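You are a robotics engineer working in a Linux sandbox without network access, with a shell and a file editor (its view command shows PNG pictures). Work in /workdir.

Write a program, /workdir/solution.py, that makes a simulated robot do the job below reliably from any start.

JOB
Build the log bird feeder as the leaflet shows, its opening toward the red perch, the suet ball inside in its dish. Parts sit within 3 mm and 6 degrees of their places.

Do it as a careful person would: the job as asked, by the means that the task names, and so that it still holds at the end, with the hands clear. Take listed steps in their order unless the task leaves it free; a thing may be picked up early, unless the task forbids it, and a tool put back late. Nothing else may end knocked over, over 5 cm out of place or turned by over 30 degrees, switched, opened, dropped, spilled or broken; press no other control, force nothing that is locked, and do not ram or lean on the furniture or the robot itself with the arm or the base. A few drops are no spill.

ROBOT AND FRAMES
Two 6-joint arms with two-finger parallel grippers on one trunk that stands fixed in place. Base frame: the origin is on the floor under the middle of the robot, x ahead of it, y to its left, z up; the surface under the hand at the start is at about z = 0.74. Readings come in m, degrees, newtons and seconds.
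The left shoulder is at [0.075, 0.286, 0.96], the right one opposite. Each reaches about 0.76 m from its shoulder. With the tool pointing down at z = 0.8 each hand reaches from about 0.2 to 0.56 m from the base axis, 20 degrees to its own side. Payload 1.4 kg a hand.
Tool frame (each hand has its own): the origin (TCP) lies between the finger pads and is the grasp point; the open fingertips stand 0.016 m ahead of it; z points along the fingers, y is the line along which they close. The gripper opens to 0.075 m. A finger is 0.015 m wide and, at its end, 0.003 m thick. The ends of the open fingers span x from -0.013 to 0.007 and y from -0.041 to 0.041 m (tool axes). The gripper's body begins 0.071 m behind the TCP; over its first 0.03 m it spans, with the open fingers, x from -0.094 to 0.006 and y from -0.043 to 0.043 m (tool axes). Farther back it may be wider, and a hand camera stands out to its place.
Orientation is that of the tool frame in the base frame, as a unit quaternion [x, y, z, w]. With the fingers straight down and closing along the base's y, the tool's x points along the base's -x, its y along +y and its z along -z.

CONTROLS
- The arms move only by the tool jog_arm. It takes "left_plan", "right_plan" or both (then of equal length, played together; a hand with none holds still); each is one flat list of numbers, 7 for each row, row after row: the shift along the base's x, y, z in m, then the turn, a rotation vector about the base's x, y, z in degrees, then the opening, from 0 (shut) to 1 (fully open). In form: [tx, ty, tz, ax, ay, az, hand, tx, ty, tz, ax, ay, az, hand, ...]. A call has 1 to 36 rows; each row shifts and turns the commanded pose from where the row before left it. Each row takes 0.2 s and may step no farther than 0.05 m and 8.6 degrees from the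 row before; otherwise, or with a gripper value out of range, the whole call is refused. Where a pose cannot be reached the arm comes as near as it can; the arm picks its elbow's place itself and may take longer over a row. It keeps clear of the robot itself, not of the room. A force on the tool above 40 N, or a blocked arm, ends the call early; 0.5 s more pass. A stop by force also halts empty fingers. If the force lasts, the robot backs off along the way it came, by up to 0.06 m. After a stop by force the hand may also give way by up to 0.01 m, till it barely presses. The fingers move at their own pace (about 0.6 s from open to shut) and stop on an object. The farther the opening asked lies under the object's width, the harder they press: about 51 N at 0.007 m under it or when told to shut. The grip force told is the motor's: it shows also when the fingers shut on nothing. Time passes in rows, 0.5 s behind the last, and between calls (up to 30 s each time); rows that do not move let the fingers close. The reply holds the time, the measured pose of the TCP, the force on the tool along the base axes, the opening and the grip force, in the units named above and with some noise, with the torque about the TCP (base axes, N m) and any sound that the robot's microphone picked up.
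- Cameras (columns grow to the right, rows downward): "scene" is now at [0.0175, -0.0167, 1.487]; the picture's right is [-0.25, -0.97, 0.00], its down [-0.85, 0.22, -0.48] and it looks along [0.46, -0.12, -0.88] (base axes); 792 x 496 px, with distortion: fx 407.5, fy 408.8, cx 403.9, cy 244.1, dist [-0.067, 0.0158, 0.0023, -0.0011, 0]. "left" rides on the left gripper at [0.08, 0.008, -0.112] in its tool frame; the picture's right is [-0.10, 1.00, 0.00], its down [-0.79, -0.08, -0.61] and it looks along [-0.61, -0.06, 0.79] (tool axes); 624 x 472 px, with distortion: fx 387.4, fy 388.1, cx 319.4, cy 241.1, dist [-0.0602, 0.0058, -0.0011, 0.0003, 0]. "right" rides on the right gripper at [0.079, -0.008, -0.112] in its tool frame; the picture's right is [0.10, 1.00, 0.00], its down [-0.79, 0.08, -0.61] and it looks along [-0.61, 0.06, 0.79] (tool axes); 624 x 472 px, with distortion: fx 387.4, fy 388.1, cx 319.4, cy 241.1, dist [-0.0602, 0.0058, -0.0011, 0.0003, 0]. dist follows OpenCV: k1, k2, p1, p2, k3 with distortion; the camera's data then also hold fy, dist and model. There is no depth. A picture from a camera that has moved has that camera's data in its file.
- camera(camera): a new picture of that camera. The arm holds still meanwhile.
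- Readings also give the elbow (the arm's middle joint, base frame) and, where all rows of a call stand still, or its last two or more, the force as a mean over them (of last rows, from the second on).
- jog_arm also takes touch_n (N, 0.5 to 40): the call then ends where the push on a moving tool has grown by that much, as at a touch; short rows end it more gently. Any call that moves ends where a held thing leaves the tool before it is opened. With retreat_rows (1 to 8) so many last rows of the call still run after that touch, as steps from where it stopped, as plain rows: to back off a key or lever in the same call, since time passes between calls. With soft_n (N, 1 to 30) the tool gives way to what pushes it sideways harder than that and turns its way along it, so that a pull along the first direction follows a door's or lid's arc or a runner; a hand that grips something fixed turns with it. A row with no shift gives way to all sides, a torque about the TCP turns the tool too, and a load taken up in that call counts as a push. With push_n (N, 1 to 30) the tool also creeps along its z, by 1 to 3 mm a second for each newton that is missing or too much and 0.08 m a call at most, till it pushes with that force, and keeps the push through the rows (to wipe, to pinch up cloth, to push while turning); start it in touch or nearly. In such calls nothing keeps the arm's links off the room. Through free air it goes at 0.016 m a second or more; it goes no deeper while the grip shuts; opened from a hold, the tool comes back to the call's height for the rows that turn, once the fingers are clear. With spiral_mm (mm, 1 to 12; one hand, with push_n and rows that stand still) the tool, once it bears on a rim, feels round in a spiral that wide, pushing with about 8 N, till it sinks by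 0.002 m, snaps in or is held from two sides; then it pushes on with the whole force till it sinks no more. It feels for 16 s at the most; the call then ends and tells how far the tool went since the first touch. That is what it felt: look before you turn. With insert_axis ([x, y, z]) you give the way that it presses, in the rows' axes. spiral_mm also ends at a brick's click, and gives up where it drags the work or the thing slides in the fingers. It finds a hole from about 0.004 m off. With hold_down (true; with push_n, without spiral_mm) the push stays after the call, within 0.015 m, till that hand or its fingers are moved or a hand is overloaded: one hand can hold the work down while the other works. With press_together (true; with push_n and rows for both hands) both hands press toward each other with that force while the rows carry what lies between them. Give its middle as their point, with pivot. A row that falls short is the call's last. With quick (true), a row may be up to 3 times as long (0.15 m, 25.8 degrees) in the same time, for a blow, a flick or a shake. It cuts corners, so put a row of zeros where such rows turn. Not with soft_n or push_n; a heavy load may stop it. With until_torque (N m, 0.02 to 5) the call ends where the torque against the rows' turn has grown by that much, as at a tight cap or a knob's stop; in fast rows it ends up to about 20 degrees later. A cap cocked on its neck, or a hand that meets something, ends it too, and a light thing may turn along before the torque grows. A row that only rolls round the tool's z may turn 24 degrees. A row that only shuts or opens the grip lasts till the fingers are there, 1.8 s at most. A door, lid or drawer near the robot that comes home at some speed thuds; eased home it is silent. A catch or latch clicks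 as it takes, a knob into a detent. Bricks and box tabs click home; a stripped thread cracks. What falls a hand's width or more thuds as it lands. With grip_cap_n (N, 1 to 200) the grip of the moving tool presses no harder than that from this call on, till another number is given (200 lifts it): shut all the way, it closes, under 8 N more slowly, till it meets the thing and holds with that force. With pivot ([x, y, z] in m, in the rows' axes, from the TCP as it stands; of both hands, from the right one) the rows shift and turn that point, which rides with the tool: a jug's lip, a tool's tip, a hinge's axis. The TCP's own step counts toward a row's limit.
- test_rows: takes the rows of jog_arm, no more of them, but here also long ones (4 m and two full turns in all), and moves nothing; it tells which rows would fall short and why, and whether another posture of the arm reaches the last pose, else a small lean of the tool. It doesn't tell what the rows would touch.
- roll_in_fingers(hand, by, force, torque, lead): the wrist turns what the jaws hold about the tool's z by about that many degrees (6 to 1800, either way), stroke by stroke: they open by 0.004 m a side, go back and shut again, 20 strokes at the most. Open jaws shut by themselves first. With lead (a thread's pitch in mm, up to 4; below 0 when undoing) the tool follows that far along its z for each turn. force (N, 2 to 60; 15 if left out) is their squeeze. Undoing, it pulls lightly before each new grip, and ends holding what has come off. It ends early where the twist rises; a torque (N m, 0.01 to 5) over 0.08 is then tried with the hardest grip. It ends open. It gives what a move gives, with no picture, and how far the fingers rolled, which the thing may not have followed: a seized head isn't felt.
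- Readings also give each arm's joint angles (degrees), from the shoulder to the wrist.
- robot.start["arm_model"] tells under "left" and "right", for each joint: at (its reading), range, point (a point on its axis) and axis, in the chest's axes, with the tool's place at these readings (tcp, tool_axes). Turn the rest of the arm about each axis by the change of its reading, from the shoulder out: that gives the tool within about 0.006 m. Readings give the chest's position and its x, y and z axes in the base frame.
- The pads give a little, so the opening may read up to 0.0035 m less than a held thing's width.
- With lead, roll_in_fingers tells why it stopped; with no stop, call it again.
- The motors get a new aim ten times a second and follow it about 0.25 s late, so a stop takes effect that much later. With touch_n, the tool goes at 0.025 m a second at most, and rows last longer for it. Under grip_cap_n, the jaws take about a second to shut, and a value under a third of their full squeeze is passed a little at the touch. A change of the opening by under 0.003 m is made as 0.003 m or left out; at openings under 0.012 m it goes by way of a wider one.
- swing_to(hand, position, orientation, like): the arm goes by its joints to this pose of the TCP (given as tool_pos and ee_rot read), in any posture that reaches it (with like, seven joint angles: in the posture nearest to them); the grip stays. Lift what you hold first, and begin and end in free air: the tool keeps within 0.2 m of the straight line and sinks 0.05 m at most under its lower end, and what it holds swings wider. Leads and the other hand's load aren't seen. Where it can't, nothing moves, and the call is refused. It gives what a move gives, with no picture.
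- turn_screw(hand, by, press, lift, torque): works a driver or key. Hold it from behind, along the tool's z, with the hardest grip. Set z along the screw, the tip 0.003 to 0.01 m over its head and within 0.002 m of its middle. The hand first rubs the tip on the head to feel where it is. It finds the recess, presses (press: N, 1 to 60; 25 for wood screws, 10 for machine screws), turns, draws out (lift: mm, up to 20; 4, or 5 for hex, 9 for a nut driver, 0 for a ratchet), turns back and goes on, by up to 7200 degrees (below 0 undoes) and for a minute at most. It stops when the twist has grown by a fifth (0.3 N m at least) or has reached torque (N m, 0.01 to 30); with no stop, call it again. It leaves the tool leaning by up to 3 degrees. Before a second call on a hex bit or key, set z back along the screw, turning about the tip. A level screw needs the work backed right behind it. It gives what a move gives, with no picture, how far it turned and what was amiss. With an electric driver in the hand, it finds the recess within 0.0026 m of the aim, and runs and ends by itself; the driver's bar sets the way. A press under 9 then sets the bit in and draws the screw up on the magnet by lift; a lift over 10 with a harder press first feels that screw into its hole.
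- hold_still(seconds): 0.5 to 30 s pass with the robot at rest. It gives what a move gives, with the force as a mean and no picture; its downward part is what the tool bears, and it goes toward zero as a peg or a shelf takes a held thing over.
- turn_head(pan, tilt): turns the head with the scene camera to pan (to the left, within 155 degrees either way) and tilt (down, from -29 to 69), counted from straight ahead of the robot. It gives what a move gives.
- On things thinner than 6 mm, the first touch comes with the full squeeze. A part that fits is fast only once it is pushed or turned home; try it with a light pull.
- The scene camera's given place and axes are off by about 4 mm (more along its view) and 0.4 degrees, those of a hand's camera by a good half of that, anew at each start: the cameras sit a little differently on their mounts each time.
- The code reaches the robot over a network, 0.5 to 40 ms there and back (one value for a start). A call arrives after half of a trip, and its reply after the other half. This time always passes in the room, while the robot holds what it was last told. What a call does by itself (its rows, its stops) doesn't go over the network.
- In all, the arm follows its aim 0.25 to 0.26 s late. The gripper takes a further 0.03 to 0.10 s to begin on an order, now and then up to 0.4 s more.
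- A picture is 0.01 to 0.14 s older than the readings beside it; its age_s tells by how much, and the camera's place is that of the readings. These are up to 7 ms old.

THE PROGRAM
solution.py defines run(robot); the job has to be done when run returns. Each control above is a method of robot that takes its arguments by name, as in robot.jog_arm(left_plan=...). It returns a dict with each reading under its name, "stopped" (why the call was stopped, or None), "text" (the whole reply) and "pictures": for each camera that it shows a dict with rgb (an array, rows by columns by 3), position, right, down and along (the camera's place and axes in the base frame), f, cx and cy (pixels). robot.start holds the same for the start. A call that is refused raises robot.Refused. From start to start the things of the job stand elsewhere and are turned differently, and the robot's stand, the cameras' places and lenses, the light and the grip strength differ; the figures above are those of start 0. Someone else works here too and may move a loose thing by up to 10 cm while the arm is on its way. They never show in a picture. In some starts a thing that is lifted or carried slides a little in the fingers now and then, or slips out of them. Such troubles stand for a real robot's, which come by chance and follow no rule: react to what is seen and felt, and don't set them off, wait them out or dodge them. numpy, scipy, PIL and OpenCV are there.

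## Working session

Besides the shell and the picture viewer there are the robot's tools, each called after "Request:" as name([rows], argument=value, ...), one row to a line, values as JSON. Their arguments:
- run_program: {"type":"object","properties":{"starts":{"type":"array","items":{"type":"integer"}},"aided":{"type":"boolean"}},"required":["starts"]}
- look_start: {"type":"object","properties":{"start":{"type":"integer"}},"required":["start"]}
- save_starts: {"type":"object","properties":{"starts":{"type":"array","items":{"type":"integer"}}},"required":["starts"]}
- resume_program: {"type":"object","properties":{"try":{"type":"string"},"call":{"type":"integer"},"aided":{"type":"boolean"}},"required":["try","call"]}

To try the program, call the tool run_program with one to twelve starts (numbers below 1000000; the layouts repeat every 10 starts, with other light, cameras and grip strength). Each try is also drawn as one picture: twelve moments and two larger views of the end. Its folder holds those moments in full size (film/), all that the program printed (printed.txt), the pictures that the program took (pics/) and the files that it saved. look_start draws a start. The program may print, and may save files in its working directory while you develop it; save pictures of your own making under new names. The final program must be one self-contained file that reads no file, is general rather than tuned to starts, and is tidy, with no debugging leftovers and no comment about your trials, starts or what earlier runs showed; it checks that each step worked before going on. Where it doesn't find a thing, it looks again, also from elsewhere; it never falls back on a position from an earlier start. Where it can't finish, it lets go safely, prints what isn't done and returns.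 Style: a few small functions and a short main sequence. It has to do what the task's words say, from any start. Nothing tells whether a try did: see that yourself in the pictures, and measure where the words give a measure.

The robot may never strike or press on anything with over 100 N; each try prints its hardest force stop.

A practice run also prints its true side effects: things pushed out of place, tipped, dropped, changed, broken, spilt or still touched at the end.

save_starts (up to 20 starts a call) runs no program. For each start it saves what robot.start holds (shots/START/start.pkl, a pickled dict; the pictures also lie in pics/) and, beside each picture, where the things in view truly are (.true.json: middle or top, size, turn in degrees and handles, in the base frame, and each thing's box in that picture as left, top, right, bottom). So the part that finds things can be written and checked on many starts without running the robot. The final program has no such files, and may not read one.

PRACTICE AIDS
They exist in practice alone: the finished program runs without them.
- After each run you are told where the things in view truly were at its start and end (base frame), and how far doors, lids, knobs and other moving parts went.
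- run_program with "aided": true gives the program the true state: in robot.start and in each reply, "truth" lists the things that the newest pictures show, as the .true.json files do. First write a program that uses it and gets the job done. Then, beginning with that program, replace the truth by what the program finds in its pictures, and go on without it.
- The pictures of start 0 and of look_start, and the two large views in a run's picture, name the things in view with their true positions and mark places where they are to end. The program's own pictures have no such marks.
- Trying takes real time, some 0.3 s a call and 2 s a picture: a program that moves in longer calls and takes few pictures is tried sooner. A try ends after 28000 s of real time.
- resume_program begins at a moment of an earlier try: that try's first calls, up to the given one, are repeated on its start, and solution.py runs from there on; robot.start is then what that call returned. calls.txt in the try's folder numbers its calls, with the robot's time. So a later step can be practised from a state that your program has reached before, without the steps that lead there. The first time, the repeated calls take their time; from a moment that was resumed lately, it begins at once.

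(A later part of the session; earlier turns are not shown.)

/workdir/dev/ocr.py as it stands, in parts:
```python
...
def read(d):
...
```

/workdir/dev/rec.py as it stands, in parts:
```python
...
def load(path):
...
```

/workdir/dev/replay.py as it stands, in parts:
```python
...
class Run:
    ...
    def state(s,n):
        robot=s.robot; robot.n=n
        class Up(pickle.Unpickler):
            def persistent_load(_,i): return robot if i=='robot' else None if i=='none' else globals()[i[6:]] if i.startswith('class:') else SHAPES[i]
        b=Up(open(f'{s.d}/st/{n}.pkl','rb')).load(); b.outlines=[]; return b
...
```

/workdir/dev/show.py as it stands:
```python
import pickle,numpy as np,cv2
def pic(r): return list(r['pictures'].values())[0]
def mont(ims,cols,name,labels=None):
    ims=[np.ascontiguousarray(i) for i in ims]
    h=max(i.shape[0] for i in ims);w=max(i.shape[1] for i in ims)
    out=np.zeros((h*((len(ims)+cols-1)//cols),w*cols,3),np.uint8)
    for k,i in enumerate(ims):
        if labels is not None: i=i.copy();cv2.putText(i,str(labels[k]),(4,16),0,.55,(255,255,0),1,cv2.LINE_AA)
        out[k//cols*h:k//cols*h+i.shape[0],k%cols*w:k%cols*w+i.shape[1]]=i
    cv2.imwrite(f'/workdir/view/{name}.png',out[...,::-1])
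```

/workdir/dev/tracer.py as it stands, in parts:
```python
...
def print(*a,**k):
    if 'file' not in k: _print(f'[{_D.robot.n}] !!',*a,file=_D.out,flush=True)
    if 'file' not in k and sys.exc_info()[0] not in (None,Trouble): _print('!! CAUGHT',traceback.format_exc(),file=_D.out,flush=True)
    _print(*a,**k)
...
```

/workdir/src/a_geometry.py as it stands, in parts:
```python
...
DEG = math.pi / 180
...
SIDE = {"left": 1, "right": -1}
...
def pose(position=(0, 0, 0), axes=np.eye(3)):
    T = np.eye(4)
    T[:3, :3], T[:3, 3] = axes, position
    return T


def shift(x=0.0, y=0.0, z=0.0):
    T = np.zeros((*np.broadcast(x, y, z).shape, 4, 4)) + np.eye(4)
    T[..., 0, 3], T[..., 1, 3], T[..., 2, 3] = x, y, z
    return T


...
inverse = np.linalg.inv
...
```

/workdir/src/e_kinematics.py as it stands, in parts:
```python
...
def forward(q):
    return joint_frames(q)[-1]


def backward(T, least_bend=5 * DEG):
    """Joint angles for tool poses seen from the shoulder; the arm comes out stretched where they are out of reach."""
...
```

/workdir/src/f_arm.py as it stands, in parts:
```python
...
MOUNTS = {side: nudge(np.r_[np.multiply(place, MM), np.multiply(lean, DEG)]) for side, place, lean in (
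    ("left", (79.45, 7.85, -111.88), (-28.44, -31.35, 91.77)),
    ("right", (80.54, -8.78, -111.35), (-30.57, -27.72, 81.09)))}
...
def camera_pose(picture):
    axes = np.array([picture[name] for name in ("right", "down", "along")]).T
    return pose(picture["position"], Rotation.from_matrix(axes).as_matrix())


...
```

Request:
run_program(starts=[11000,11001,11002,11003,11004,11005,11006,11007,11008,11009])

```text
start 11000: the program ran to its end; ended at 1380 s after 717 calls; force stops 0; side effects: none; picture: runs/039_start11000/film.png
truly, at the start (base frame, m): pale cross log middle [0.647, -0.247, 0.756], turned -61.0 degrees; pale cross log middle [0.335, -0.08, 0.756], turned 2.0 degrees; pale cross log middle [0.389, 0.029, 0.756], turned -17.0 degrees; pale cross log middle [0.503, 0.221, 0.756], turned 2.0 degrees; long log middle [0.504, -0.393, 0.756], turned 11.0 degrees; long log middle [0.246, -0.298, 0.756], turned -100.0 degrees; long log middle [0.384, -0.454, 0.756], turned -6.0 degrees; corner stub middle [0.496, -0.58, 0.756], turned 37.0 degrees; corner stub middle [0.41, -0.555, 0.756], turned 118.0 degrees; pale gable middle [0.571, 0.071, 0.764], turned -81.0 degrees; pale gable middle [0.675, 0.045, 0.764], turned -91.0 degrees; dark ridge beam middle [0.525, -0.502, 0.762], turned 0.0 degrees; shingle roof panel middle [0.352, 0.196, 0.75], turned -78.0 degrees; shingle roof panel middle [0.554, -0.671, 0.75], turned -178.0 degrees; red bell turret middle [0.724, -0.537, 0.773], turned 122.0 degrees; green feed dish middle [0.65, -0.097, 0.75], turned -168.0 degrees
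truly, at the end (base frame, m): pale cross log middle [0.505, -0.135, 0.789], turned 0.0 degrees; pale cross log middle [0.504, -0.135, 0.825], turned 0.0 degrees; pale cross log middle [0.505, -0.265, 0.825], turned 0.0 degrees; pale cross log middle [0.505, -0.265, 0.789], turned 0.0 degrees; long log middle [0.55, -0.2, 0.807], turned -89.0 degrees; long log middle [0.46, -0.2, 0.843], turned 90.0 degrees; long log middle [0.55, -0.2, 0.843], turned 90.0 degrees; corner stub middle [0.459, -0.135, 0.807], turned -90.0 degrees; pale gable middle [0.505, -0.135, 0.869], turned 0.0 degrees; pale gable middle [0.505, -0.265, 0.869], turned -1.0 degrees; dark ridge beam middle [0.505, -0.2, 0.9], turned 90.0 degrees; shingle roof panel middle [0.56, -0.201, 0.882], turned 90.0 degrees; shingle roof panel middle [0.45, -0.199, 0.882], turned -90.0 degrees; red bell turret middle [0.505, -0.2, 0.941], turned -90.0 degrees
Trouble: the right arm cannot get there

start 11001: the program ran to its end; ended at 1325 s after 710 calls; force stops 0; side effects: none; picture: runs/039_start11001/film.png
truly, at the start (base frame, m): pale cross log middle [0.47, -0.042, 0.756], turned -6.0 degrees; pale cross log middle [0.467, 0.004, 0.756], turned 0.0 degrees; pale cross log middle [0.341, 0.066, 0.756], turned -17.0 degrees; pale cross log middle [0.494, 0.082, 0.756], turned -32.0 degrees; long log middle [0.486, -0.356, 0.756], turned 1.0 degrees; long log middle [0.497, -0.395, 0.756], turned 2.0 degrees; long log middle [0.439, -0.437, 0.756], turned 179.0 degrees; corner stub middle [0.399, -0.546, 0.756], turned -52.0 degrees; corner stub middle [0.662, -0.576, 0.756], turned 163.0 degrees; pale gable middle [0.616, 0.089, 0.764], turned -93.0 degrees; pale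 gable middle [0.752, 0.127, 0.764], turned -6.0 degrees; dark ridge beam middle [0.453, -0.48, 0.762], turned 3.0 degrees; shingle roof panel middle [0.548, 0.268, 0.75], turned 153.0 degrees; shingle roof panel middle [0.572, -0.682, 0.75], turned -165.0 degrees; red bell turret middle [0.649, -0.329, 0.773], turned -79.0 degrees; green feed dish middle [0.655, -0.034, 0.75], turned -78.0 degrees
truly, at the end (base frame, m): pale cross log middle [0.504, -0.135, 0.789], turned 0.0 degrees; pale cross log middle [0.504, -0.135, 0.825], turned 0.0 degrees; pale cross log middle [0.504, -0.265, 0.825], turned 0.0 degrees; pale cross log middle [0.505, -0.266, 0.789], turned -180.0 degrees; long log middle [0.459, -0.199, 0.843], turned -90.0 degrees; long log middle [0.549, -0.2, 0.843], turned -90.0 degrees; long log middle [0.549, -0.2, 0.807], turned -90.0 degrees; corner stub middle [0.459, -0.135, 0.807], turned 90.0 degrees; pale gable middle [0.504, -0.264, 0.869], turned 179.0 degrees; pale gable middle [0.505, -0.134, 0.869], turned -1.0 degrees; dark ridge beam middle [0.504, -0.199, 0.9], turned -90.0 degrees; shingle roof panel middle [0.559, -0.199, 0.882], turned 90.0 degrees; shingle roof panel middle [0.45, -0.198, 0.882], turned -90.0 degrees; red bell turret middle [0.504, -0.199, 0.941], turned -90.0 degrees; green fir sign middle [0.358, 0.872, 0.77], turned -90.0 degrees
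Trouble: the long is not where it was

start 11002: the program ran to its end; ended at 1709 s after 913 calls; force stops 0; side effects: none; picture: runs/039_start11002/film.png
truly, at the start (base frame, m): pale cross log middle [0.362, -0.058, 0.756], turned -109.0 degrees; pale cross log middle [0.453, 0.165, 0.756], turned 8.0 degrees; pale cross log middle [0.402, 0.546, 0.756], turned -14.0 degrees; pale cross log middle [0.267, 0.232, 0.756], turned 133.0 degrees; long log middle [0.537, -0.148, 0.756], turned 1.0 degrees; long log middle [0.525, -0.186, 0.756], turned -2.0 degrees; long log middle [0.466, -0.54, 0.756], turned -171.0 degrees; corner stub middle [0.246, -0.252, 0.756], turned 153.0 degrees; corner stub middle [0.263, -0.1, 0.756], turned 90.0 degrees; pale gable middle [0.589, 0.303, 0.764], turned -96.0 degrees; pale gable middle [0.501, 0.307, 0.764], turned 124.0 degrees; dark ridge beam middle [0.543, -0.247, 0.762], turned 6.0 degrees; shingle roof panel middle [0.513, 0.434, 0.75], turned 0.0 degrees; shingle roof panel middle [0.464, -0.428, 0.75], turned -173.0 degrees; red bell turret middle [0.708, -0.268, 0.773], turned -37.0 degrees; green feed dish middle [0.622, 0.167, 0.75], turned 100.0 degrees
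truly, at the end (base frame, m): pale cross log middle [0.505, -0.065, 0.789], turned -180.0 degrees; pale cross log middle [0.506, 0.066, 0.825], turned 0.0 degrees; pale cross log middle [0.506, 0.065, 0.789], turned 0.0 degrees; pale cross log middle [0.506, -0.064, 0.825], turned 0.0 degrees; long log middle [0.461, 0.001, 0.843], turned 90.0 degrees; long log middle [0.55, 0.0, 0.843], turned 90.0 degrees; long log middle [0.551, 0.0, 0.807], turned -90.0 degrees; corner stub middle [0.46, -0.065, 0.807], turned 90.0 degrees; corner stub middle [0.461, 0.066, 0.807], turned 89.0 degrees; pale gable middle [0.505, -0.064, 0.869], turned 179.0 degrees; pale gable middle [0.505, 0.066, 0.869], turned 179.0 degrees; dark ridge beam middle [0.505, 0.0, 0.9], turned 90.0 degrees; shingle roof panel middle [0.56, 0.0, 0.882], turned 90.0 degrees; shingle roof panel middle [0.45, 0.002, 0.882], turned -90.0 degrees; red bell turret middle [0.505, 0.0, 0.941], turned 90.0 degrees
Trouble: the long is not where it was
Trouble: the gable has slipped out of the fingers
Trouble: the fingers missed the gable
Trouble: the left hand does not come to its place
Trouble: the left hand does not come to its place
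Trouble: the left arm stopped in row 20 (left hand): the arm was blocked; the commanded pose is now the measured one
Trouble: the left arm cannot get there
Trouble: the left arm stopped in row 11 (left hand): the arm was blocked; the commanded pose is now the measured one
Trouble: the ridge may have tipped

start 11003: the program ran to its end; ended at 1183 s after 638 calls; force stops 0; side effects: none; picture: runs/039_start11003/film.png
truly, at the start (base frame, m): pale cross log middle [0.315, -0.173, 0.756], turned -144.0 degrees; pale cross log middle [0.503, -0.04, 0.756], turned -6.0 degrees; pale cross log middle [0.45, 0.055, 0.756], turned -14.0 degrees; pale cross log middle [0.465, 0.105, 0.756], turned 0.0 degrees; long log middle [0.317, -0.46, 0.756], turned 6.0 degrees; long log middle [0.514, -0.382, 0.756], turned 12.0 degrees; long log middle [0.691, -0.562, 0.756], turned 108.0 degrees; corner stub middle [0.404, -0.54, 0.756], turned -8.0 degrees; corner stub middle [0.541, -0.607, 0.756], turned -142.0 degrees; pale gable middle [0.601, 0.305, 0.764], turned 0.0 degrees; pale gable middle [0.637, 0.044, 0.764], turned 153.0 degrees; dark ridge beam middle [0.515, -0.5, 0.762], turned 0.0 degrees; shingle roof panel middle [0.501, 0.2, 0.75], turned 11.0 degrees; red bell turret middle [0.309, -0.335, 0.773], turned 141.0 degrees; green feed dish middle [0.642, -0.221, 0.75], turned 154.0 degrees; suet ball middle [0.649, -0.339, 0.76], turned 16.0 degrees
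truly, at the end (base frame, m): pale cross log middle [0.504, -0.135, 0.789], turned -180.0 degrees; pale cross log middle [0.504, -0.134, 0.825], turned 1.0 degrees; pale cross log middle [0.504, -0.265, 0.789], turned 0.0 degrees; long log middle [0.55, -0.199, 0.843], turned -89.0 degrees; long log middle [0.55, -0.2, 0.807], turned 90.0 degrees; long log middle [0.46, -0.2, 0.843], turned -90.0 degrees; corner stub middle [0.459, -0.135, 0.807], turned 90.0 degrees; pale gable middle [0.504, -0.135, 0.869], turned 0.0 degrees; pale gable middle [0.505, -0.264, 0.869], turned 180.0 degrees; dark ridge beam middle [0.504, -0.2, 0.9], turned -90.0 degrees; shingle roof panel middle [0.559, -0.2, 0.882], turned 90.0 degrees; shingle roof panel middle [0.45, -0.2, 0.882], turned -90.0 degrees; red bell turret middle [0.505, -0.199, 0.941], turned 91.0 degrees

start 11004: the program ran to its end; ended at 1281 s after 686 calls; force stops 0; side effects: none; picture: runs/039_start11004/film.png
truly, at the start (base frame, m): pale cross log middle [0.436, -0.011, 0.756], turned 26.0 degrees; pale cross log middle [0.405, 0.115, 0.756], turned 4.0 degrees; pale cross log middle [0.44, 0.064, 0.756], turned 1.0 degrees; pale cross log middle [0.707, 0.138, 0.756], turned -6.0 degrees; long log middle [0.521, -0.351, 0.756], turned 11.0 degrees; long log middle [0.5, -0.407, 0.756], turned 0.0 degrees; long log middle [0.476, -0.452, 0.756], turned -6.0 degrees; corner stub middle [0.46, -0.518, 0.756], turned 97.0 degrees; corner stub middle [0.54, -0.559, 0.756], turned 167.0 degrees; pale gable middle [0.598, -0.001, 0.764], turned -115.0 degrees; pale gable middle [0.549, 0.328, 0.764], turned 21.0 degrees; dark ridge beam middle [0.718, -0.449, 0.762],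 turned 6.0 degrees; shingle roof panel middle [0.52, 0.235, 0.75], turned 0.0 degrees; shingle roof panel middle [0.606, -0.66, 0.75], turned -170.0 degrees; red bell turret middle [0.632, -0.171, 0.773], turned -116.0 degrees; green feed dish middle [0.368, -0.139, 0.75], turned 14.0 degrees
truly, at the end (base frame, m): pale cross log middle [0.505, -0.265, 0.789], turned 0.0 degrees; pale cross log middle [0.506, -0.135, 0.789], turned 0.0 degrees; pale cross log middle [0.506, -0.135, 0.825], turned 0.0 degrees; pale cross log middle [0.505, -0.266, 0.825], turned 0.0 degrees; long log middle [0.461, -0.2, 0.843], turned 90.0 degrees; long log middle [0.551, -0.2, 0.843], turned 90.0 degrees; long log middle [0.55, -0.2, 0.807], turned 90.0 degrees; corner stub middle [0.46, -0.134, 0.807], turned 90.0 degrees; pale gable middle [0.505, -0.135, 0.869], turned 180.0 degrees; pale gable middle [0.506, -0.265, 0.869], turned 180.0 degrees; dark ridge beam middle [0.506, -0.2, 0.9], turned -90.0 degrees; shingle roof panel middle [0.561, -0.2, 0.882], turned 90.0 degrees; shingle roof panel middle [0.451, -0.2, 0.882], turned -90.0 degrees; red bell turret middle [0.506, -0.2, 0.941], turned 180.0 degrees

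start 11005: the program ran to its end; ended at 1310 s after 685 calls; force stops 0; side effects: none; picture: runs/039_start11005/film.png
truly, at the start (base frame, m): pale cross log middle [0.477, -0.091, 0.756], turned 7.0 degrees; pale cross log middle [0.429, -0.012, 0.756], turned -2.0 degrees; pale cross log middle [0.487, 0.107, 0.756], turned -178.0 degrees; pale cross log middle [0.445, 0.052, 0.756], turned 11.0 degrees; long log middle [0.463, -0.396, 0.756], turned -2.0 degrees; long log middle [0.506, -0.44, 0.756], turned -2.0 degrees; long log middle [0.541, -0.49, 0.756], turned 0.0 degrees; corner stub middle [0.664, -0.687, 0.756], turned 47.0 degrees; corner stub middle [0.657, -0.329, 0.756], turned 44.0 degrees; pale gable middle [0.577, -0.004, 0.764], turned -92.0 degrees; pale gable middle [0.676, -0.037, 0.764], turned 85.0 degrees; dark ridge beam middle [0.474, -0.549, 0.762], turned 2.0 degrees; shingle roof panel middle [0.535, 0.231, 0.75], turned -20.0 degrees; shingle roof panel middle [0.421, -0.706, 0.75], turned -51.0 degrees; red bell turret middle [0.608, -0.618, 0.773], turned -34.0 degrees; green feed dish middle [0.351, -0.21, 0.75], turned 88.0 degrees
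truly, at the end (base frame, m): pale cross log middle [0.504, -0.186, 0.789], turned 0.0 degrees; pale cross log middle [0.505, -0.185, 0.825], turned 0.0 degrees; pale cross log middle [0.505, -0.315, 0.825], turned 180.0 degrees; pale cross log middle [0.505, -0.315, 0.789], turned 0.0 degrees; long log middle [0.549, -0.25, 0.807], turned -90.0 degrees; long log middle [0.46, -0.25, 0.843], turned -90.0 degrees; long log middle [0.55, -0.25, 0.843], turned 90.0 degrees; corner stub middle [0.459, -0.186, 0.807], turned 90.0 degrees; pale gable middle [0.506, -0.185, 0.869], turned -1.0 degrees; pale gable middle [0.504, -0.315, 0.869], turned -1.0 degrees; dark ridge beam middle [0.505, -0.25, 0.9], turned -91.0 degrees; shingle roof panel middle [0.56, -0.251, 0.882], turned 89.0 degrees; shingle roof panel middle [0.45, -0.248, 0.882], turned -91.0 degrees; red bell turret middle [0.505, -0.251, 0.941], turned 179.0 degrees

start 11006: the program ran to its end; ended at 1249 s after 637 calls; force stops 0; side effects: none; picture: runs/039_start11006/film.png
truly, at the start (base frame, m): pale cross log middle [0.398, -0.106, 0.756], turned 176.0 degrees; pale cross log middle [0.429, -0.059, 0.756], turned -7.0 degrees; pale cross log middle [0.256, -0.023, 0.756], turned -2.0 degrees; pale cross log middle [0.464, 0.014, 0.756], turned -159.0 degrees; long log middle [0.314, -0.576, 0.756], turned 100.0 degrees; long log middle [0.475, -0.462, 0.756], turned -2.0 degrees; long log middle [0.5, -0.5, 0.756], turned -1.0 degrees; corner stub middle [0.519, -0.579, 0.756], turned 19.0 degrees; corner stub middle [0.652, -0.433, 0.756], turned -58.0 degrees; pale gable middle [0.588, -0.011, 0.764], turned -91.0 degrees; pale gable middle [0.753, 0.006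, 0.764], turned 1.0 degrees; dark ridge beam middle [0.522, -0.534, 0.762], turned 0.0 degrees; shingle roof panel middle [0.444, 0.222, 0.75], turned 147.0 degrees; shingle roof panel middle [0.545, -0.694, 0.75], turned -173.0 degrees; red bell turret middle [0.659, -0.495, 0.773], turned 74.0 degrees; green feed dish middle [0.649, -0.145, 0.75], turned -15.0 degrees
truly, at the end (base frame, m): pale cross log middle [0.504, -0.185, 0.789], turned 180.0 degrees; pale cross log middle [0.504, -0.185, 0.825], turned 0.0 degrees; pale cross log middle [0.504, -0.315, 0.825], turned 0.0 degrees; pale cross log middle [0.505, -0.315, 0.789], turned 180.0 degrees; long log middle [0.459, -0.25, 0.843], turned 90.0 degrees; long log middle [0.549, -0.25, 0.807], turned 90.0 degrees; long log middle [0.549, -0.25, 0.843], turned 90.0 degrees; corner stub middle [0.459, -0.185, 0.807], turned 90.0 degrees; pale gable middle [0.505, -0.185, 0.869], turned 0.0 degrees; pale gable middle [0.504, -0.315, 0.869], turned 179.0 degrees; dark ridge beam middle [0.505, -0.25, 0.9], turned 90.0 degrees; shingle roof panel middle [0.559, -0.25, 0.882], turned 90.0 degrees; shingle roof panel middle [0.45, -0.25, 0.882], turned -90.0 degrees; red bell turret middle [0.505, -0.251, 0.941], turned 89.0 degrees; green fir sign middle [0.358, 0.822, 0.77], turned -90.0 degrees
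Trouble: the long is not where it was
Trouble: what was taken for a cross is none

start 11007: the program ran to its end; ended at 1330 s after 693 calls; force stops 0; side effects: none; picture: runs/039_start11007/film.png
truly, at the start (base frame, m): pale cross log middle [0.464, -0.038, 0.756], turned 176.0 degrees; pale cross log middle [0.453, 0.005, 0.756], turned 4.0 degrees; pale cross log middle [0.376, 0.06, 0.756], turned -10.0 degrees; pale cross log middle [0.521, 0.115, 0.756], turned -2.0 degrees; long log middle [0.509, -0.355, 0.756], turned 178.0 degrees; long log middle [0.298, -0.435, 0.756], turned -108.0 degrees; long log middle [0.442, -0.431, 0.756], turned -24.0 degrees; corner stub middle [0.593, -0.44, 0.756], turned -176.0 degrees; pale gable middle [0.773, 0.122, 0.764], turned 121.0 degrees; pale gable middle [0.663, 0.114, 0.764], turned -75.0 degrees; dark ridge beam middle [0.517, -0.509, 0.762], turned 4.0 degrees; shingle roof panel middle [0.481, 0.258, 0.75], turned 22.0 degrees; red bell turret middle [0.656, -0.191, 0.773], turned 168.0 degrees; green feed dish middle [0.66, -0.03, 0.75], turned 108.0 degrees; suet ball middle [0.693, -0.511, 0.76], turned -127.0 degrees; feeder base middle [0.505, -0.2, 0.763], turned -90.0 degrees
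truly, at the end (base frame, m): pale cross log middle [0.505, -0.135, 0.825], turned -179.0 degrees; pale cross log middle [0.505, -0.265, 0.825], turned 0.0 degrees; pale cross log middle [0.505, -0.136, 0.789], turned 0.0 degrees; pale cross log middle [0.505, -0.265, 0.789], turned 0.0 degrees; long log middle [0.55, -0.2, 0.843], turned 90.0 degrees; long log middle [0.55, -0.2, 0.807], turned -90.0 degrees; long log middle [0.46, -0.2, 0.843], turned 90.0 degrees; corner stub middle [0.461, -0.136, 0.807], turned -90.0 degrees; pale gable middle [0.505, -0.265, 0.869], turned 0.0 degrees; pale gable middle [0.505, -0.135, 0.869], turned 0.0 degrees; dark ridge beam middle [0.505, -0.2, 0.9], turned 90.0 degrees; shingle roof panel middle [0.559, -0.201, 0.882], turned 90.0 degrees; shingle roof panel middle [0.45, -0.199, 0.882], turned -90.0 degrees; red bell turret middle [0.505, -0.2, 0.941], turned 180.0 degrees
Trouble: the cross has slipped out of the fingers

start 11008: the program ran to its end; ended at 1371 s after 752 calls; force stops 0; side effects: none; picture: runs/039_start11008/film.png
truly, at the start (base frame, m): pale cross log middle [0.393, 0.007, 0.756], turned 0.0 degrees; pale cross log middle [0.465, 0.055, 0.756], turned -2.0 degrees; pale cross log middle [0.454, 0.107, 0.756], turned 6.0 degrees; pale cross log middle [0.408, 0.175, 0.756], turned -9.0 degrees; long log middle [0.655, -0.263, 0.756], turned 79.0 degrees; long log middle [0.465, -0.322, 0.756], turned -14.0 degrees; long log middle [0.53, -0.388, 0.756], turned -6.0 degrees; corner stub middle [0.45, -0.534, 0.756], turned -136.0 degrees; corner stub middle [0.328, -0.336, 0.756], turned 92.0 degrees; pale gable middle [0.594, 0.14, 0.764], turned -97.0 degrees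; pale gable middle [0.739, 0.219, 0.764], turned -91.0 degrees; dark ridge beam middle [0.536, -0.445, 0.762], turned -2.0 degrees; shingle roof panel middle [0.47, 0.321, 0.75], turned 8.0 degrees; shingle roof panel middle [0.66, -0.627, 0.75], turned 171.0 degrees; red bell turret middle [0.527, -0.504, 0.773], turned -43.0 degrees; green feed dish middle [0.609, 0.016, 0.75], turned 72.0 degrees
truly, at the end (base frame, m): pale cross log middle [0.505, -0.084, 0.825], turned 1.0 degrees; pale cross log middle [0.505, -0.215, 0.789], turned 0.0 degrees; pale cross log middle [0.505, -0.085, 0.789], turned 0.0 degrees; pale cross log middle [0.506, -0.214, 0.825], turned 1.0 degrees; long log middle [0.461, -0.151, 0.843], turned -89.0 degrees; long log middle [0.551, -0.149, 0.807], turned 90.0 degrees; long log middle [0.551, -0.149, 0.843], turned 91.0 degrees; corner stub middle [0.46, -0.085, 0.807], turned -90.0 degrees; pale gable middle [0.504, -0.085, 0.869], turned 2.0 degrees; pale gable middle [0.506, -0.215, 0.869], turned 1.0 degrees; dark ridge beam middle [0.505, -0.15, 0.9], turned 91.0 degrees; shingle roof panel middle [0.56, -0.148, 0.882], turned 91.0 degrees; shingle roof panel middle [0.45, -0.152, 0.882], turned -89.0 degrees; red bell turret middle [0.505, -0.15, 0.941], turned 1.0 degrees

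start 11009: the program ran to its end; ended at 1486 s after 788 calls; force stops 0; side effects: none; picture: runs/039_start11009/film.png
truly, at the start (base frame, m): pale cross log middle [0.43, 0.004, 0.756], turned 1.0 degrees; pale cross log middle [0.351, -0.097, 0.756], turned -66.0 degrees; pale cross log middle [0.445, 0.11, 0.756], turned -3.0 degrees; pale cross log middle [0.404, 0.165, 0.756], turned -9.0 degrees; long log middle [0.438, -0.307, 0.756], turned -2.0 degrees; long log middle [0.41, -0.523, 0.756], turned -126.0 degrees; long log middle [0.542, -0.398, 0.756], turned -10.0 degrees; corner stub middle [0.559, -0.503, 0.756], turned -176.0 degrees; corner stub middle [0.658, -0.264, 0.756], turned 57.0 degrees; pale gable middle [0.471, 0.045, 0.764], turned 177.0 degrees; pale gable middle [0.632, 0.151, 0.764], turned 2.0 degrees; dark ridge beam middle [0.519, -0.346, 0.762], turned -2.0 degrees; shingle roof panel middle [0.496, 0.32, 0.75], turned -39.0 degrees; shingle roof panel middle [0.735, -0.604, 0.75], turned -144.0 degrees; red bell turret middle [0.635, -0.115, 0.773], turned -99.0 degrees; green feed dish middle [0.658, 0.013, 0.75], turned -102.0 degrees
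truly, at the end (base frame, m): pale cross log middle [0.505, -0.215, 0.825], turned 0.0 degrees; pale cross log middle [0.505, -0.215, 0.789], turned -180.0 degrees; pale cross log middle [0.505, -0.085, 0.825], turned 0.0 degrees; pale cross log middle [0.505, -0.085, 0.789], turned 0.0 degrees; long log middle [0.459, -0.15, 0.843], turned 90.0 degrees; long log middle [0.55, -0.15, 0.807], turned -90.0 degrees; long log middle [0.55, -0.15, 0.843], turned 90.0 degrees; corner stub middle [0.46, -0.084, 0.807], turned -90.0 degrees; corner stub middle [0.46, -0.216, 0.807], turned 90.0 degrees; pale gable middle [0.505, -0.085, 0.869], turned 179.0 degrees; pale gable middle [0.504, -0.214, 0.869], turned -1.0 degrees; dark ridge beam middle [0.505, -0.15, 0.9], turned -90.0 degrees; shingle roof panel middle [0.559, -0.15, 0.882], turned 90.0 degrees; shingle roof panel middle [0.45, -0.148, 0.882], turned -90.0 degrees; red bell turret middle [0.505, -0.149, 0.941], turned 180.0 degrees
Trouble: the stub does not sit right
```

```bash
cd /workdir/dev; export OMP_NUM_THREADS=1; grep -v "jog_arm$\|camera$" ../runs/039_start11002/calls.txt | cut -c1-160; ls ../runs/039_start11002/film; python ends.py 39
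```

```text
448 819.2 s hold_still
524 988.5 s hold_still
529 998.6 s hold_still
697 1321.4 s turn_head
699 1324.1 s turn_head
701 1326.6 s turn_head
709 1341.6 s turn_head
711 1344.3 s turn_head
713 1346.7 s turn_head
00_0s.png
01_83s.png
02_206s.png
03_379s.png
04_606s.png
05_737s.png
06_1003s.png
07_1264s.png
08_1339s.png
09_1416s.png
10_1622s.png
11_1709s.png
```

View /workdir/view/a.png

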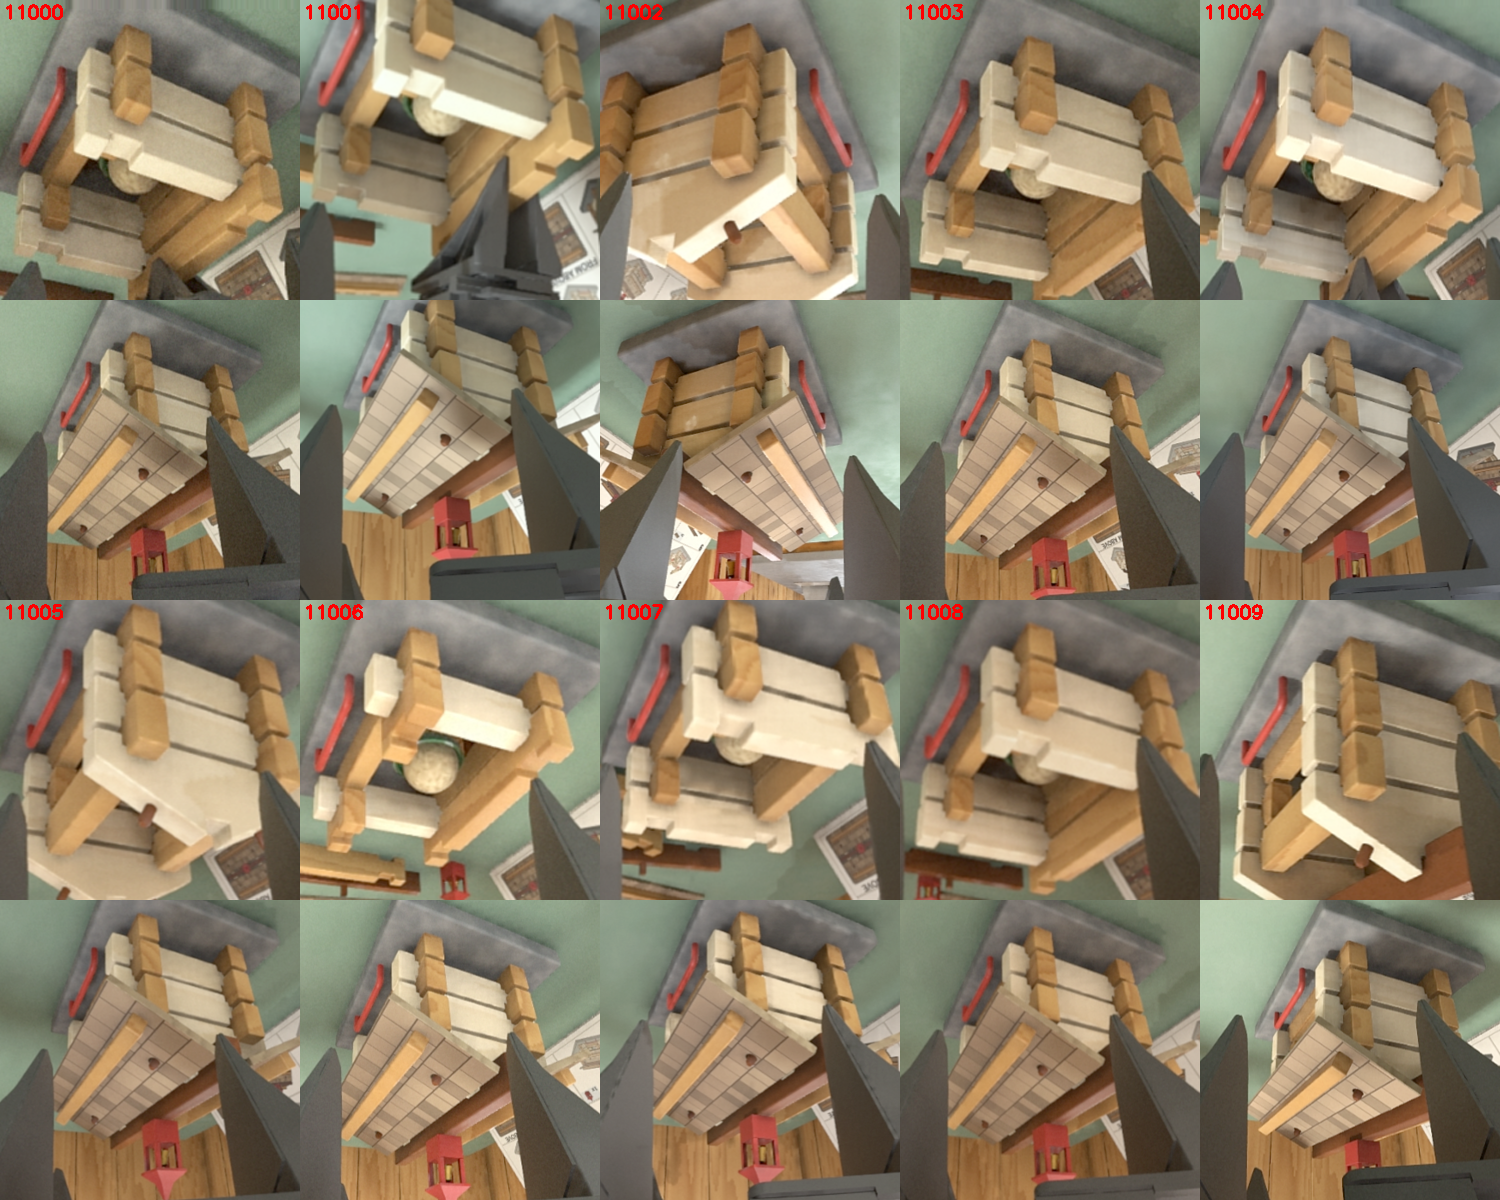

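View /workdir/runs/039_start11002/film.png

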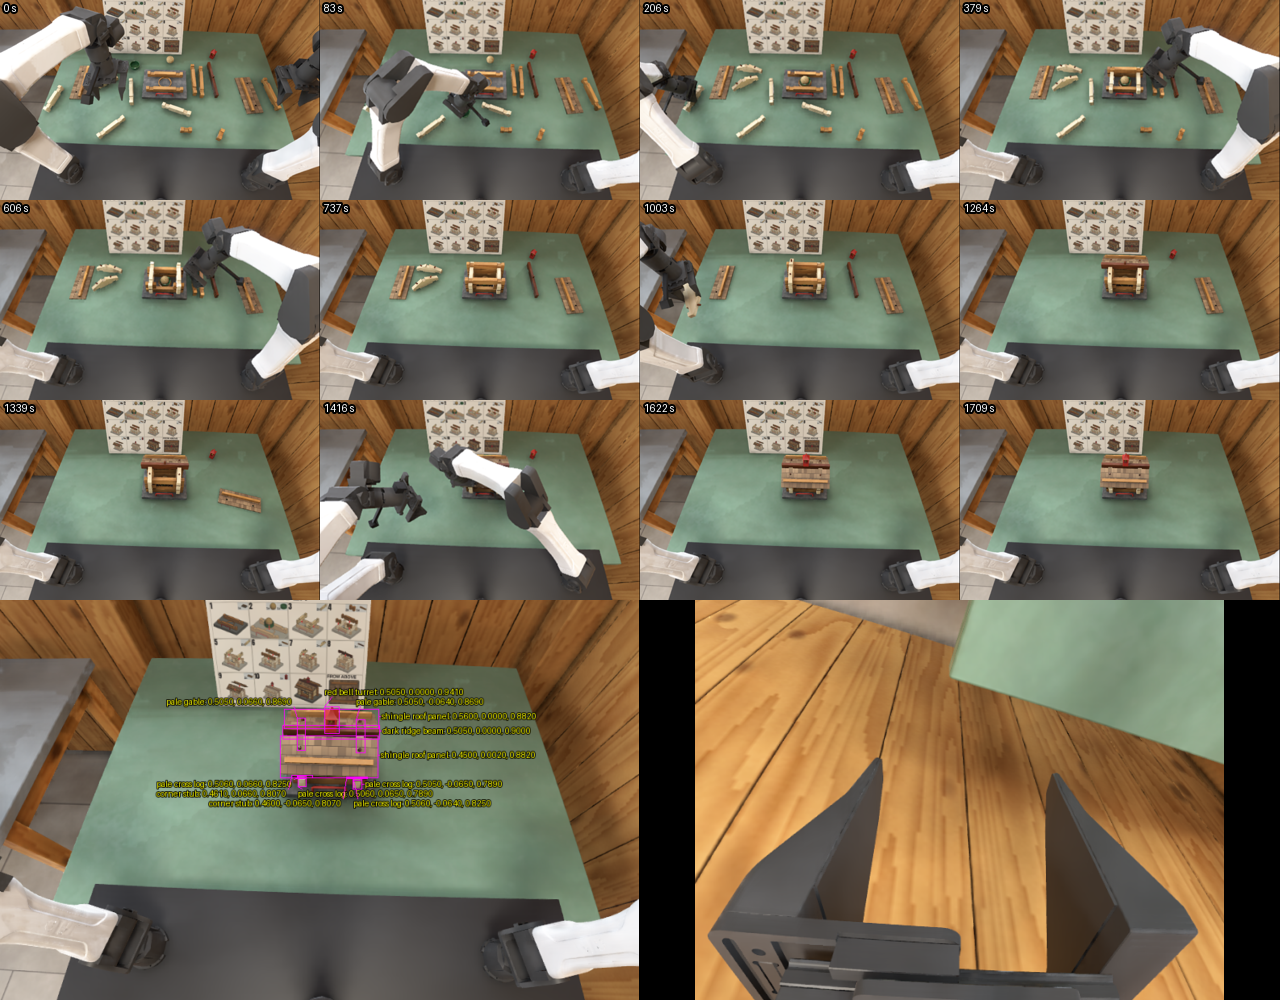

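```bash
cd /workdir/dev; export OMP_NUM_THREADS=1; sed -n 505,540p ../runs/039_start11002/calls.txt | awk '{printf "%s:%s:%s ",$1,$2,substr($4,1,3)}'; echo; cat > a_.py <<'E'
from lib import *
import glob,json
d='/workdir/runs/039_start11002'
calls=[l.split() for l in open(d+'/calls.txt') if l.strip()]
cams=[int(c[0]) for c in calls if c[3]=='camera']
fs=sorted([f for f in glob.glob(d+'/pics/*.png') if not f.split('/')[-1].startswith('000')],key=lambda f:int(f.split('/')[-1].split('_')[0]))
print(len(cams),len(fs))
for n,f in zip(cams,fs):
    if 485<n<542:
        j=json.load(open(f[:-4]+'.json')); side=f.split('_')[-1][:-4]
        if side=='scene': print(n,f.split('/')[-1]); continue
        T=camera_pose(j)@inverse(MOUNTS[side]); q=backward(inverse(shift(.06,.3*SIDE[side],.96))@T)
        print(n,f.split('/')[-1],np.round(T[:3,3]*1e3),np.round(q/DEG))
E
python a_.py; grep -h -B3 "blocked" ../runs/028_start5019/out.txt | cut -c1-200 | head
```

```text
505:947.5:jog 506:947.5:cam 507:949.1:jog 508:951.0:jog 509:957.8:jog 510:957.9:cam 511:967.4:jog 512:967.5:cam 513:969.9:jog 514:969.9:cam 515:972.2:jog 516:972.2:cam 517:975.3:jog 518:975.3:cam 519:977.6:jog 520:978.4:jog 521:980.3:jog 522:980.4:cam 523:986.5:jog 524:988.5:hol 525:990.5:jog 526:991.5:jog 527:993.3:jog 528:996.6:jog 529:998.6:hol 530:1000.4:jog 531:1002.6:jog 532:1002.6:cam 533:1009.0:jog 534:1015.0:jog 535:1015.0:cam 536:1015.0:cam 537:1020.2:jog 538:1020.2:cam 539:1020.3:cam 540:1025.0:jog 
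435 435
487 533_left.png [609. 289. 809.] [-2. 75. 23. 76. 17. 85.]
489 535_left.png [610. 288. 814.] [-2. 74. 24. 75. 17. 85.]
491 537_left.png [611. 288. 814.] [-2. 76. 20. 78. 18. 85.]
495 541_scene.png
498 544_left.png [606. 299. 813.] [ -1.  72.  28.  75. -11. -96.]
500 546_left.png [608. 292. 809.] [ -2.  74.  25.  76. -12. -95.]
502 548_left.png [609. 292. 814.] [ -2.  75.  23.  78. -12. -95.]
504 550_left.png [612. 292. 811.] [ -2.  77.  19.  79. -11. -95.]
506 552_left.png [606. 293. 809.] [ -2.  75.  23.  78. -12. -95.]
510 556_scene.png
512 558_left.png [607. 296. 812.] [ 4. 70. 34. 69. -0. 83.]
514 560_left.png [616. 295. 818.] [ 4. 76. 21. 75.  0. 83.]
516 562_left.png [616. 293. 811.] [ 4. 75. 24. 73. -0. 83.]
518 564_left.png [619. 294. 768.] [ 4. 80. 24. 69. -0. 83.]
522 568_left.png [619. 294. 814.] [ 4. 77. 19. 76.  1. 83.]
532 578_scene.png
535 581_right.png [451. -89. 967.] [15. 34. 70. 63. 44. 29.]
536 582_left.png [440. -11. 931.] [-36.  17. 135. -37.   4. 103.]
538 584_right.png [448. -69. 958.] [18. 35. 71. 59. 44. 26.]
539 585_left.png [440. -10. 931.] [-36.  17. 135. -37.   4. 103.]
541 587_right.png [444. -40. 933.] [21. 36. 75. 51. 43. 21.]
[652 2103s]   shut 11.1 58.3 F(-3 2 2)
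[654 2107s]   look r sup.29 d(0.2 -1.0 0.7 0.1 0.1 0.2) part.31/135 pinch(-1.6 0.2 -2.7 -0.7 1.5 0.2) err(1.1 -0.1 0.8 0.7 -1.5 -0.2) F(2 -0 -3) 1.0
[654 2107s] SEAT roof right (443 -184 892) tilt60 lean-27 q(1 8 131 7 54 85)
[655 2114s]   ROBOT jog_arm {'stopped': 'stopped in row 24 (right hand): the arm was blocked; the commanded pose is now the measured one', 'stops so far': 1, 'stopped in row 24 (right hand)': 'the arm
[656 2115s]   ROBOT hold_still {'stops so far': 1}
[656] !! Trouble: the right arm stopped in row 24 (right hand): the arm was blocked; the commanded pose is now the measured one
```

```bash
cd /workdir/dev; export OMP_NUM_THREADS=1; cat > a_.py <<'E'
from replay import *
R=Run('28_5019')
name,kw,rep=R.R[655][:3]
print(rep['text'][:900])
b=R.state(653); arm=b.arms[1]; rows=np.array(kw['right_plan']).reshape(-1,7); T=forward(arm.aim)
print('aim',np.round(arm.aim/DEG),'q',np.round(arm.q/DEG),len(rows))
for i,r in enumerate(rows):
    T=pose(T[:3,3]+r[:3],Rotation.from_rotvec(r[3:6],degrees=True).as_matrix()@T[:3,:3])
    if i%3==2 or i>20: print(i+1,np.round(backward(T)/DEG),np.round((arm.shoulder@T)[:3,3]*1e3))
for n in (655,656):
    arm.read(R.R[n][2]); print(n,np.round(arm.q/DEG),arm.force,R.R[n][2]['right_joint angles'])
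E
python a_.py
```

```text
clock: 1293.5
left_tool_pos: [0.1085, 0.5634, 0.9833]
left_ee_rot: [-0.636, 0.767, 0.054, 0.063]
left_wrist_force: [0.9, 0.5, 0.3]
left_moment: [-0.02, 0.02, 0.02]
left_opening: 0.0747
left_finger_force: 0.1
left_joint angles: [-79.5, -0.2, 0.0, 103.1, 67.5, 90.1, -0.2]
left_elbow: [0.064, 0.3188, 1.2241]
right_tool_pos: [0.6096, -0.2292, 1.0174]
right_ee_rot: [-0.608, 0.649, 0.191, 0.415]
right_wrist_force: [-1.8, 0.9, -0.4]
right_moment: [0.02, -0.02, 0.02]
right_opening: 0.0111
right_finger_force: 57.9
right_joint angles: [-3.1, 66.3, 0.0, 1.1, 88.1, 39.8, -77.6]
right_elbow: [0.3212, -0.314, 1.0661]
right joints allow a turn about the tool's z of: [0.0, 0.0]
chest position: [0.0, 0.0001, 0.9601]
chest axes: [[1.0, 0.0, 0.0], [0.0, 1.0, 0.0], [0.0, 0.0, 1.0]]
head pan, tilt: [3.0, 59.7]
stops so far: 1
stopped in row 24 (right hand): the arm was blocked; the commanded pose is now the 
aim [-35.  82.  20.  37.  42.  42.] q [-35.  83.  19.  37.  42.  42.] 24
3 [-35.  73.  20.  37.  42.  42.] [ 656. -609.  925.]
6 [-35.  64.  20.  37.  42.  42.] [ 654. -608. 1027.]
9 [-29.  52.  39.  34.  44.  49.] [ 662. -524. 1034.]
12 [-22.  40.  59.  30.  46.  57.] [ 646. -437. 1034.]
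15 [-16.  28.  78.  26.  48.  64.] [ 607. -352. 1026.]
18 [-9. 16. 98. 22. 51. 72.] [ 548. -277. 1009.]
21 [ -3.   4. 118.  18.  53.  79.] [ 471. -214.  983.]
22 [ -1.  -0. 124.  17.  54.  82.] [ 443. -197.  972.]
23 [  1.  -4. 131.  16.  54.  84.] [ 413. -182.  960.]
24 [  1.  -0. 131.  16.  54.  84.] [ 413. -182.  937.]
655 [-3. 54. 27. 75. 50. 78.] [-1.8  0.9 -0.4] [-3.1, 66.3, 0.0, 1.1, 88.1, 39.8, -77.6]
656 [-3. 54. 26. 75. 50. 78.] [-0.6  0.4  0. ] [-3.1, 66.3, 0.0, 1.1, 88.1, 39.8, -77.6]
```

```bash
cd /workdir/dev; export OMP_NUM_THREADS=1; cat > a_.py <<'E'
import sys,numpy as np
sys.path.insert(0,'.')
from rec import load
d=sys.argv[1]; prev={}; ev=[]; fast=0
for n,r in enumerate(load(d+'/rec.pkl')):
    name,kw,rep=r[:3]
    if n==0 and d.endswith('10000'): print([ (j['range']) for j in rep['arm_model']['right']['joints']] if 'joints' in rep['arm_model']['right'] else rep['arm_model']['right'].keys())
    if not isinstance(rep,dict) or 'left_joint angles' not in rep: continue
    for s in ('left','right'):
        e=rep[s+'_joint angles'][3]
        if name=='jog_arm' and s+'_plan' in kw:
            rows=np.array(kw[s+'_plan']).reshape(-1,7); big=np.linalg.norm(rows[0,:3])>.015
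            if e<16 or (prev[s]<26 and big): ev.append(f'{n}{s[0]}:{prev[s]:.0f}>{e:.0f}'+('!' if rep['stopped'] else ''))
        prev[s]=e
if ev: print(d.split('/')[-1],' '.join(ev))
E
for d in ../runs/038_* ../runs/034_* ../runs/028_start5019; do python a_.py $d; done 2>&1 | cut -c1-220
```

```text
dict_keys(['at', 'range', 'point', 'axis', 'slides', 'tcp', 'tool_axes'])
038_start10000 50r:23>25 151r:103>15 153r:15>23 159r:18>85
038_start10002 40l:24>60
038_start10003 348r:22>23 350r:23>24 356r:23>87
038_start10005 216r:24>20 222r:24>146
038_start10007 433l:24>28
038_start10013 379r:21>24 381r:24>23 383r:23>21 387r:22>25 389r:25>19 395r:23>77
038_start10019 230r:22>21 240r:19>76 277r:20>24 279r:24>19 281r:19>21 283r:21>22 291r:25>24 293r:24>17 295r:17>26 297r:26>17 301r:26>102 652r:20>22 654r:22>21 662r:17>130
034_start8000 84r:25>23 92r:19>46 660r:102>16 661r:16>16 667r:24>20 669r:20>21 671r:21>24 673r:24>19
034_start8001 673l:26>27
034_start8002 493r:18>32
034_start8003 34r:24>24 359r:20>24 365r:26>115
034_start8006 345r:26>40 494r:26>24 498r:25>16 500r:16>19 506r:26>139
034_start8007 112r:20>113 462l:25>23 470l:25>110
034_start8008 522l:24>55
034_start8012 41l:21>121
034_start8016 447r:21>24 630r:25>123
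028_start5019 304r:16>78 645r:28>16 649r:17>15 653r:19>15 655r:15>1! 657r:1>5 658r:5>102
```

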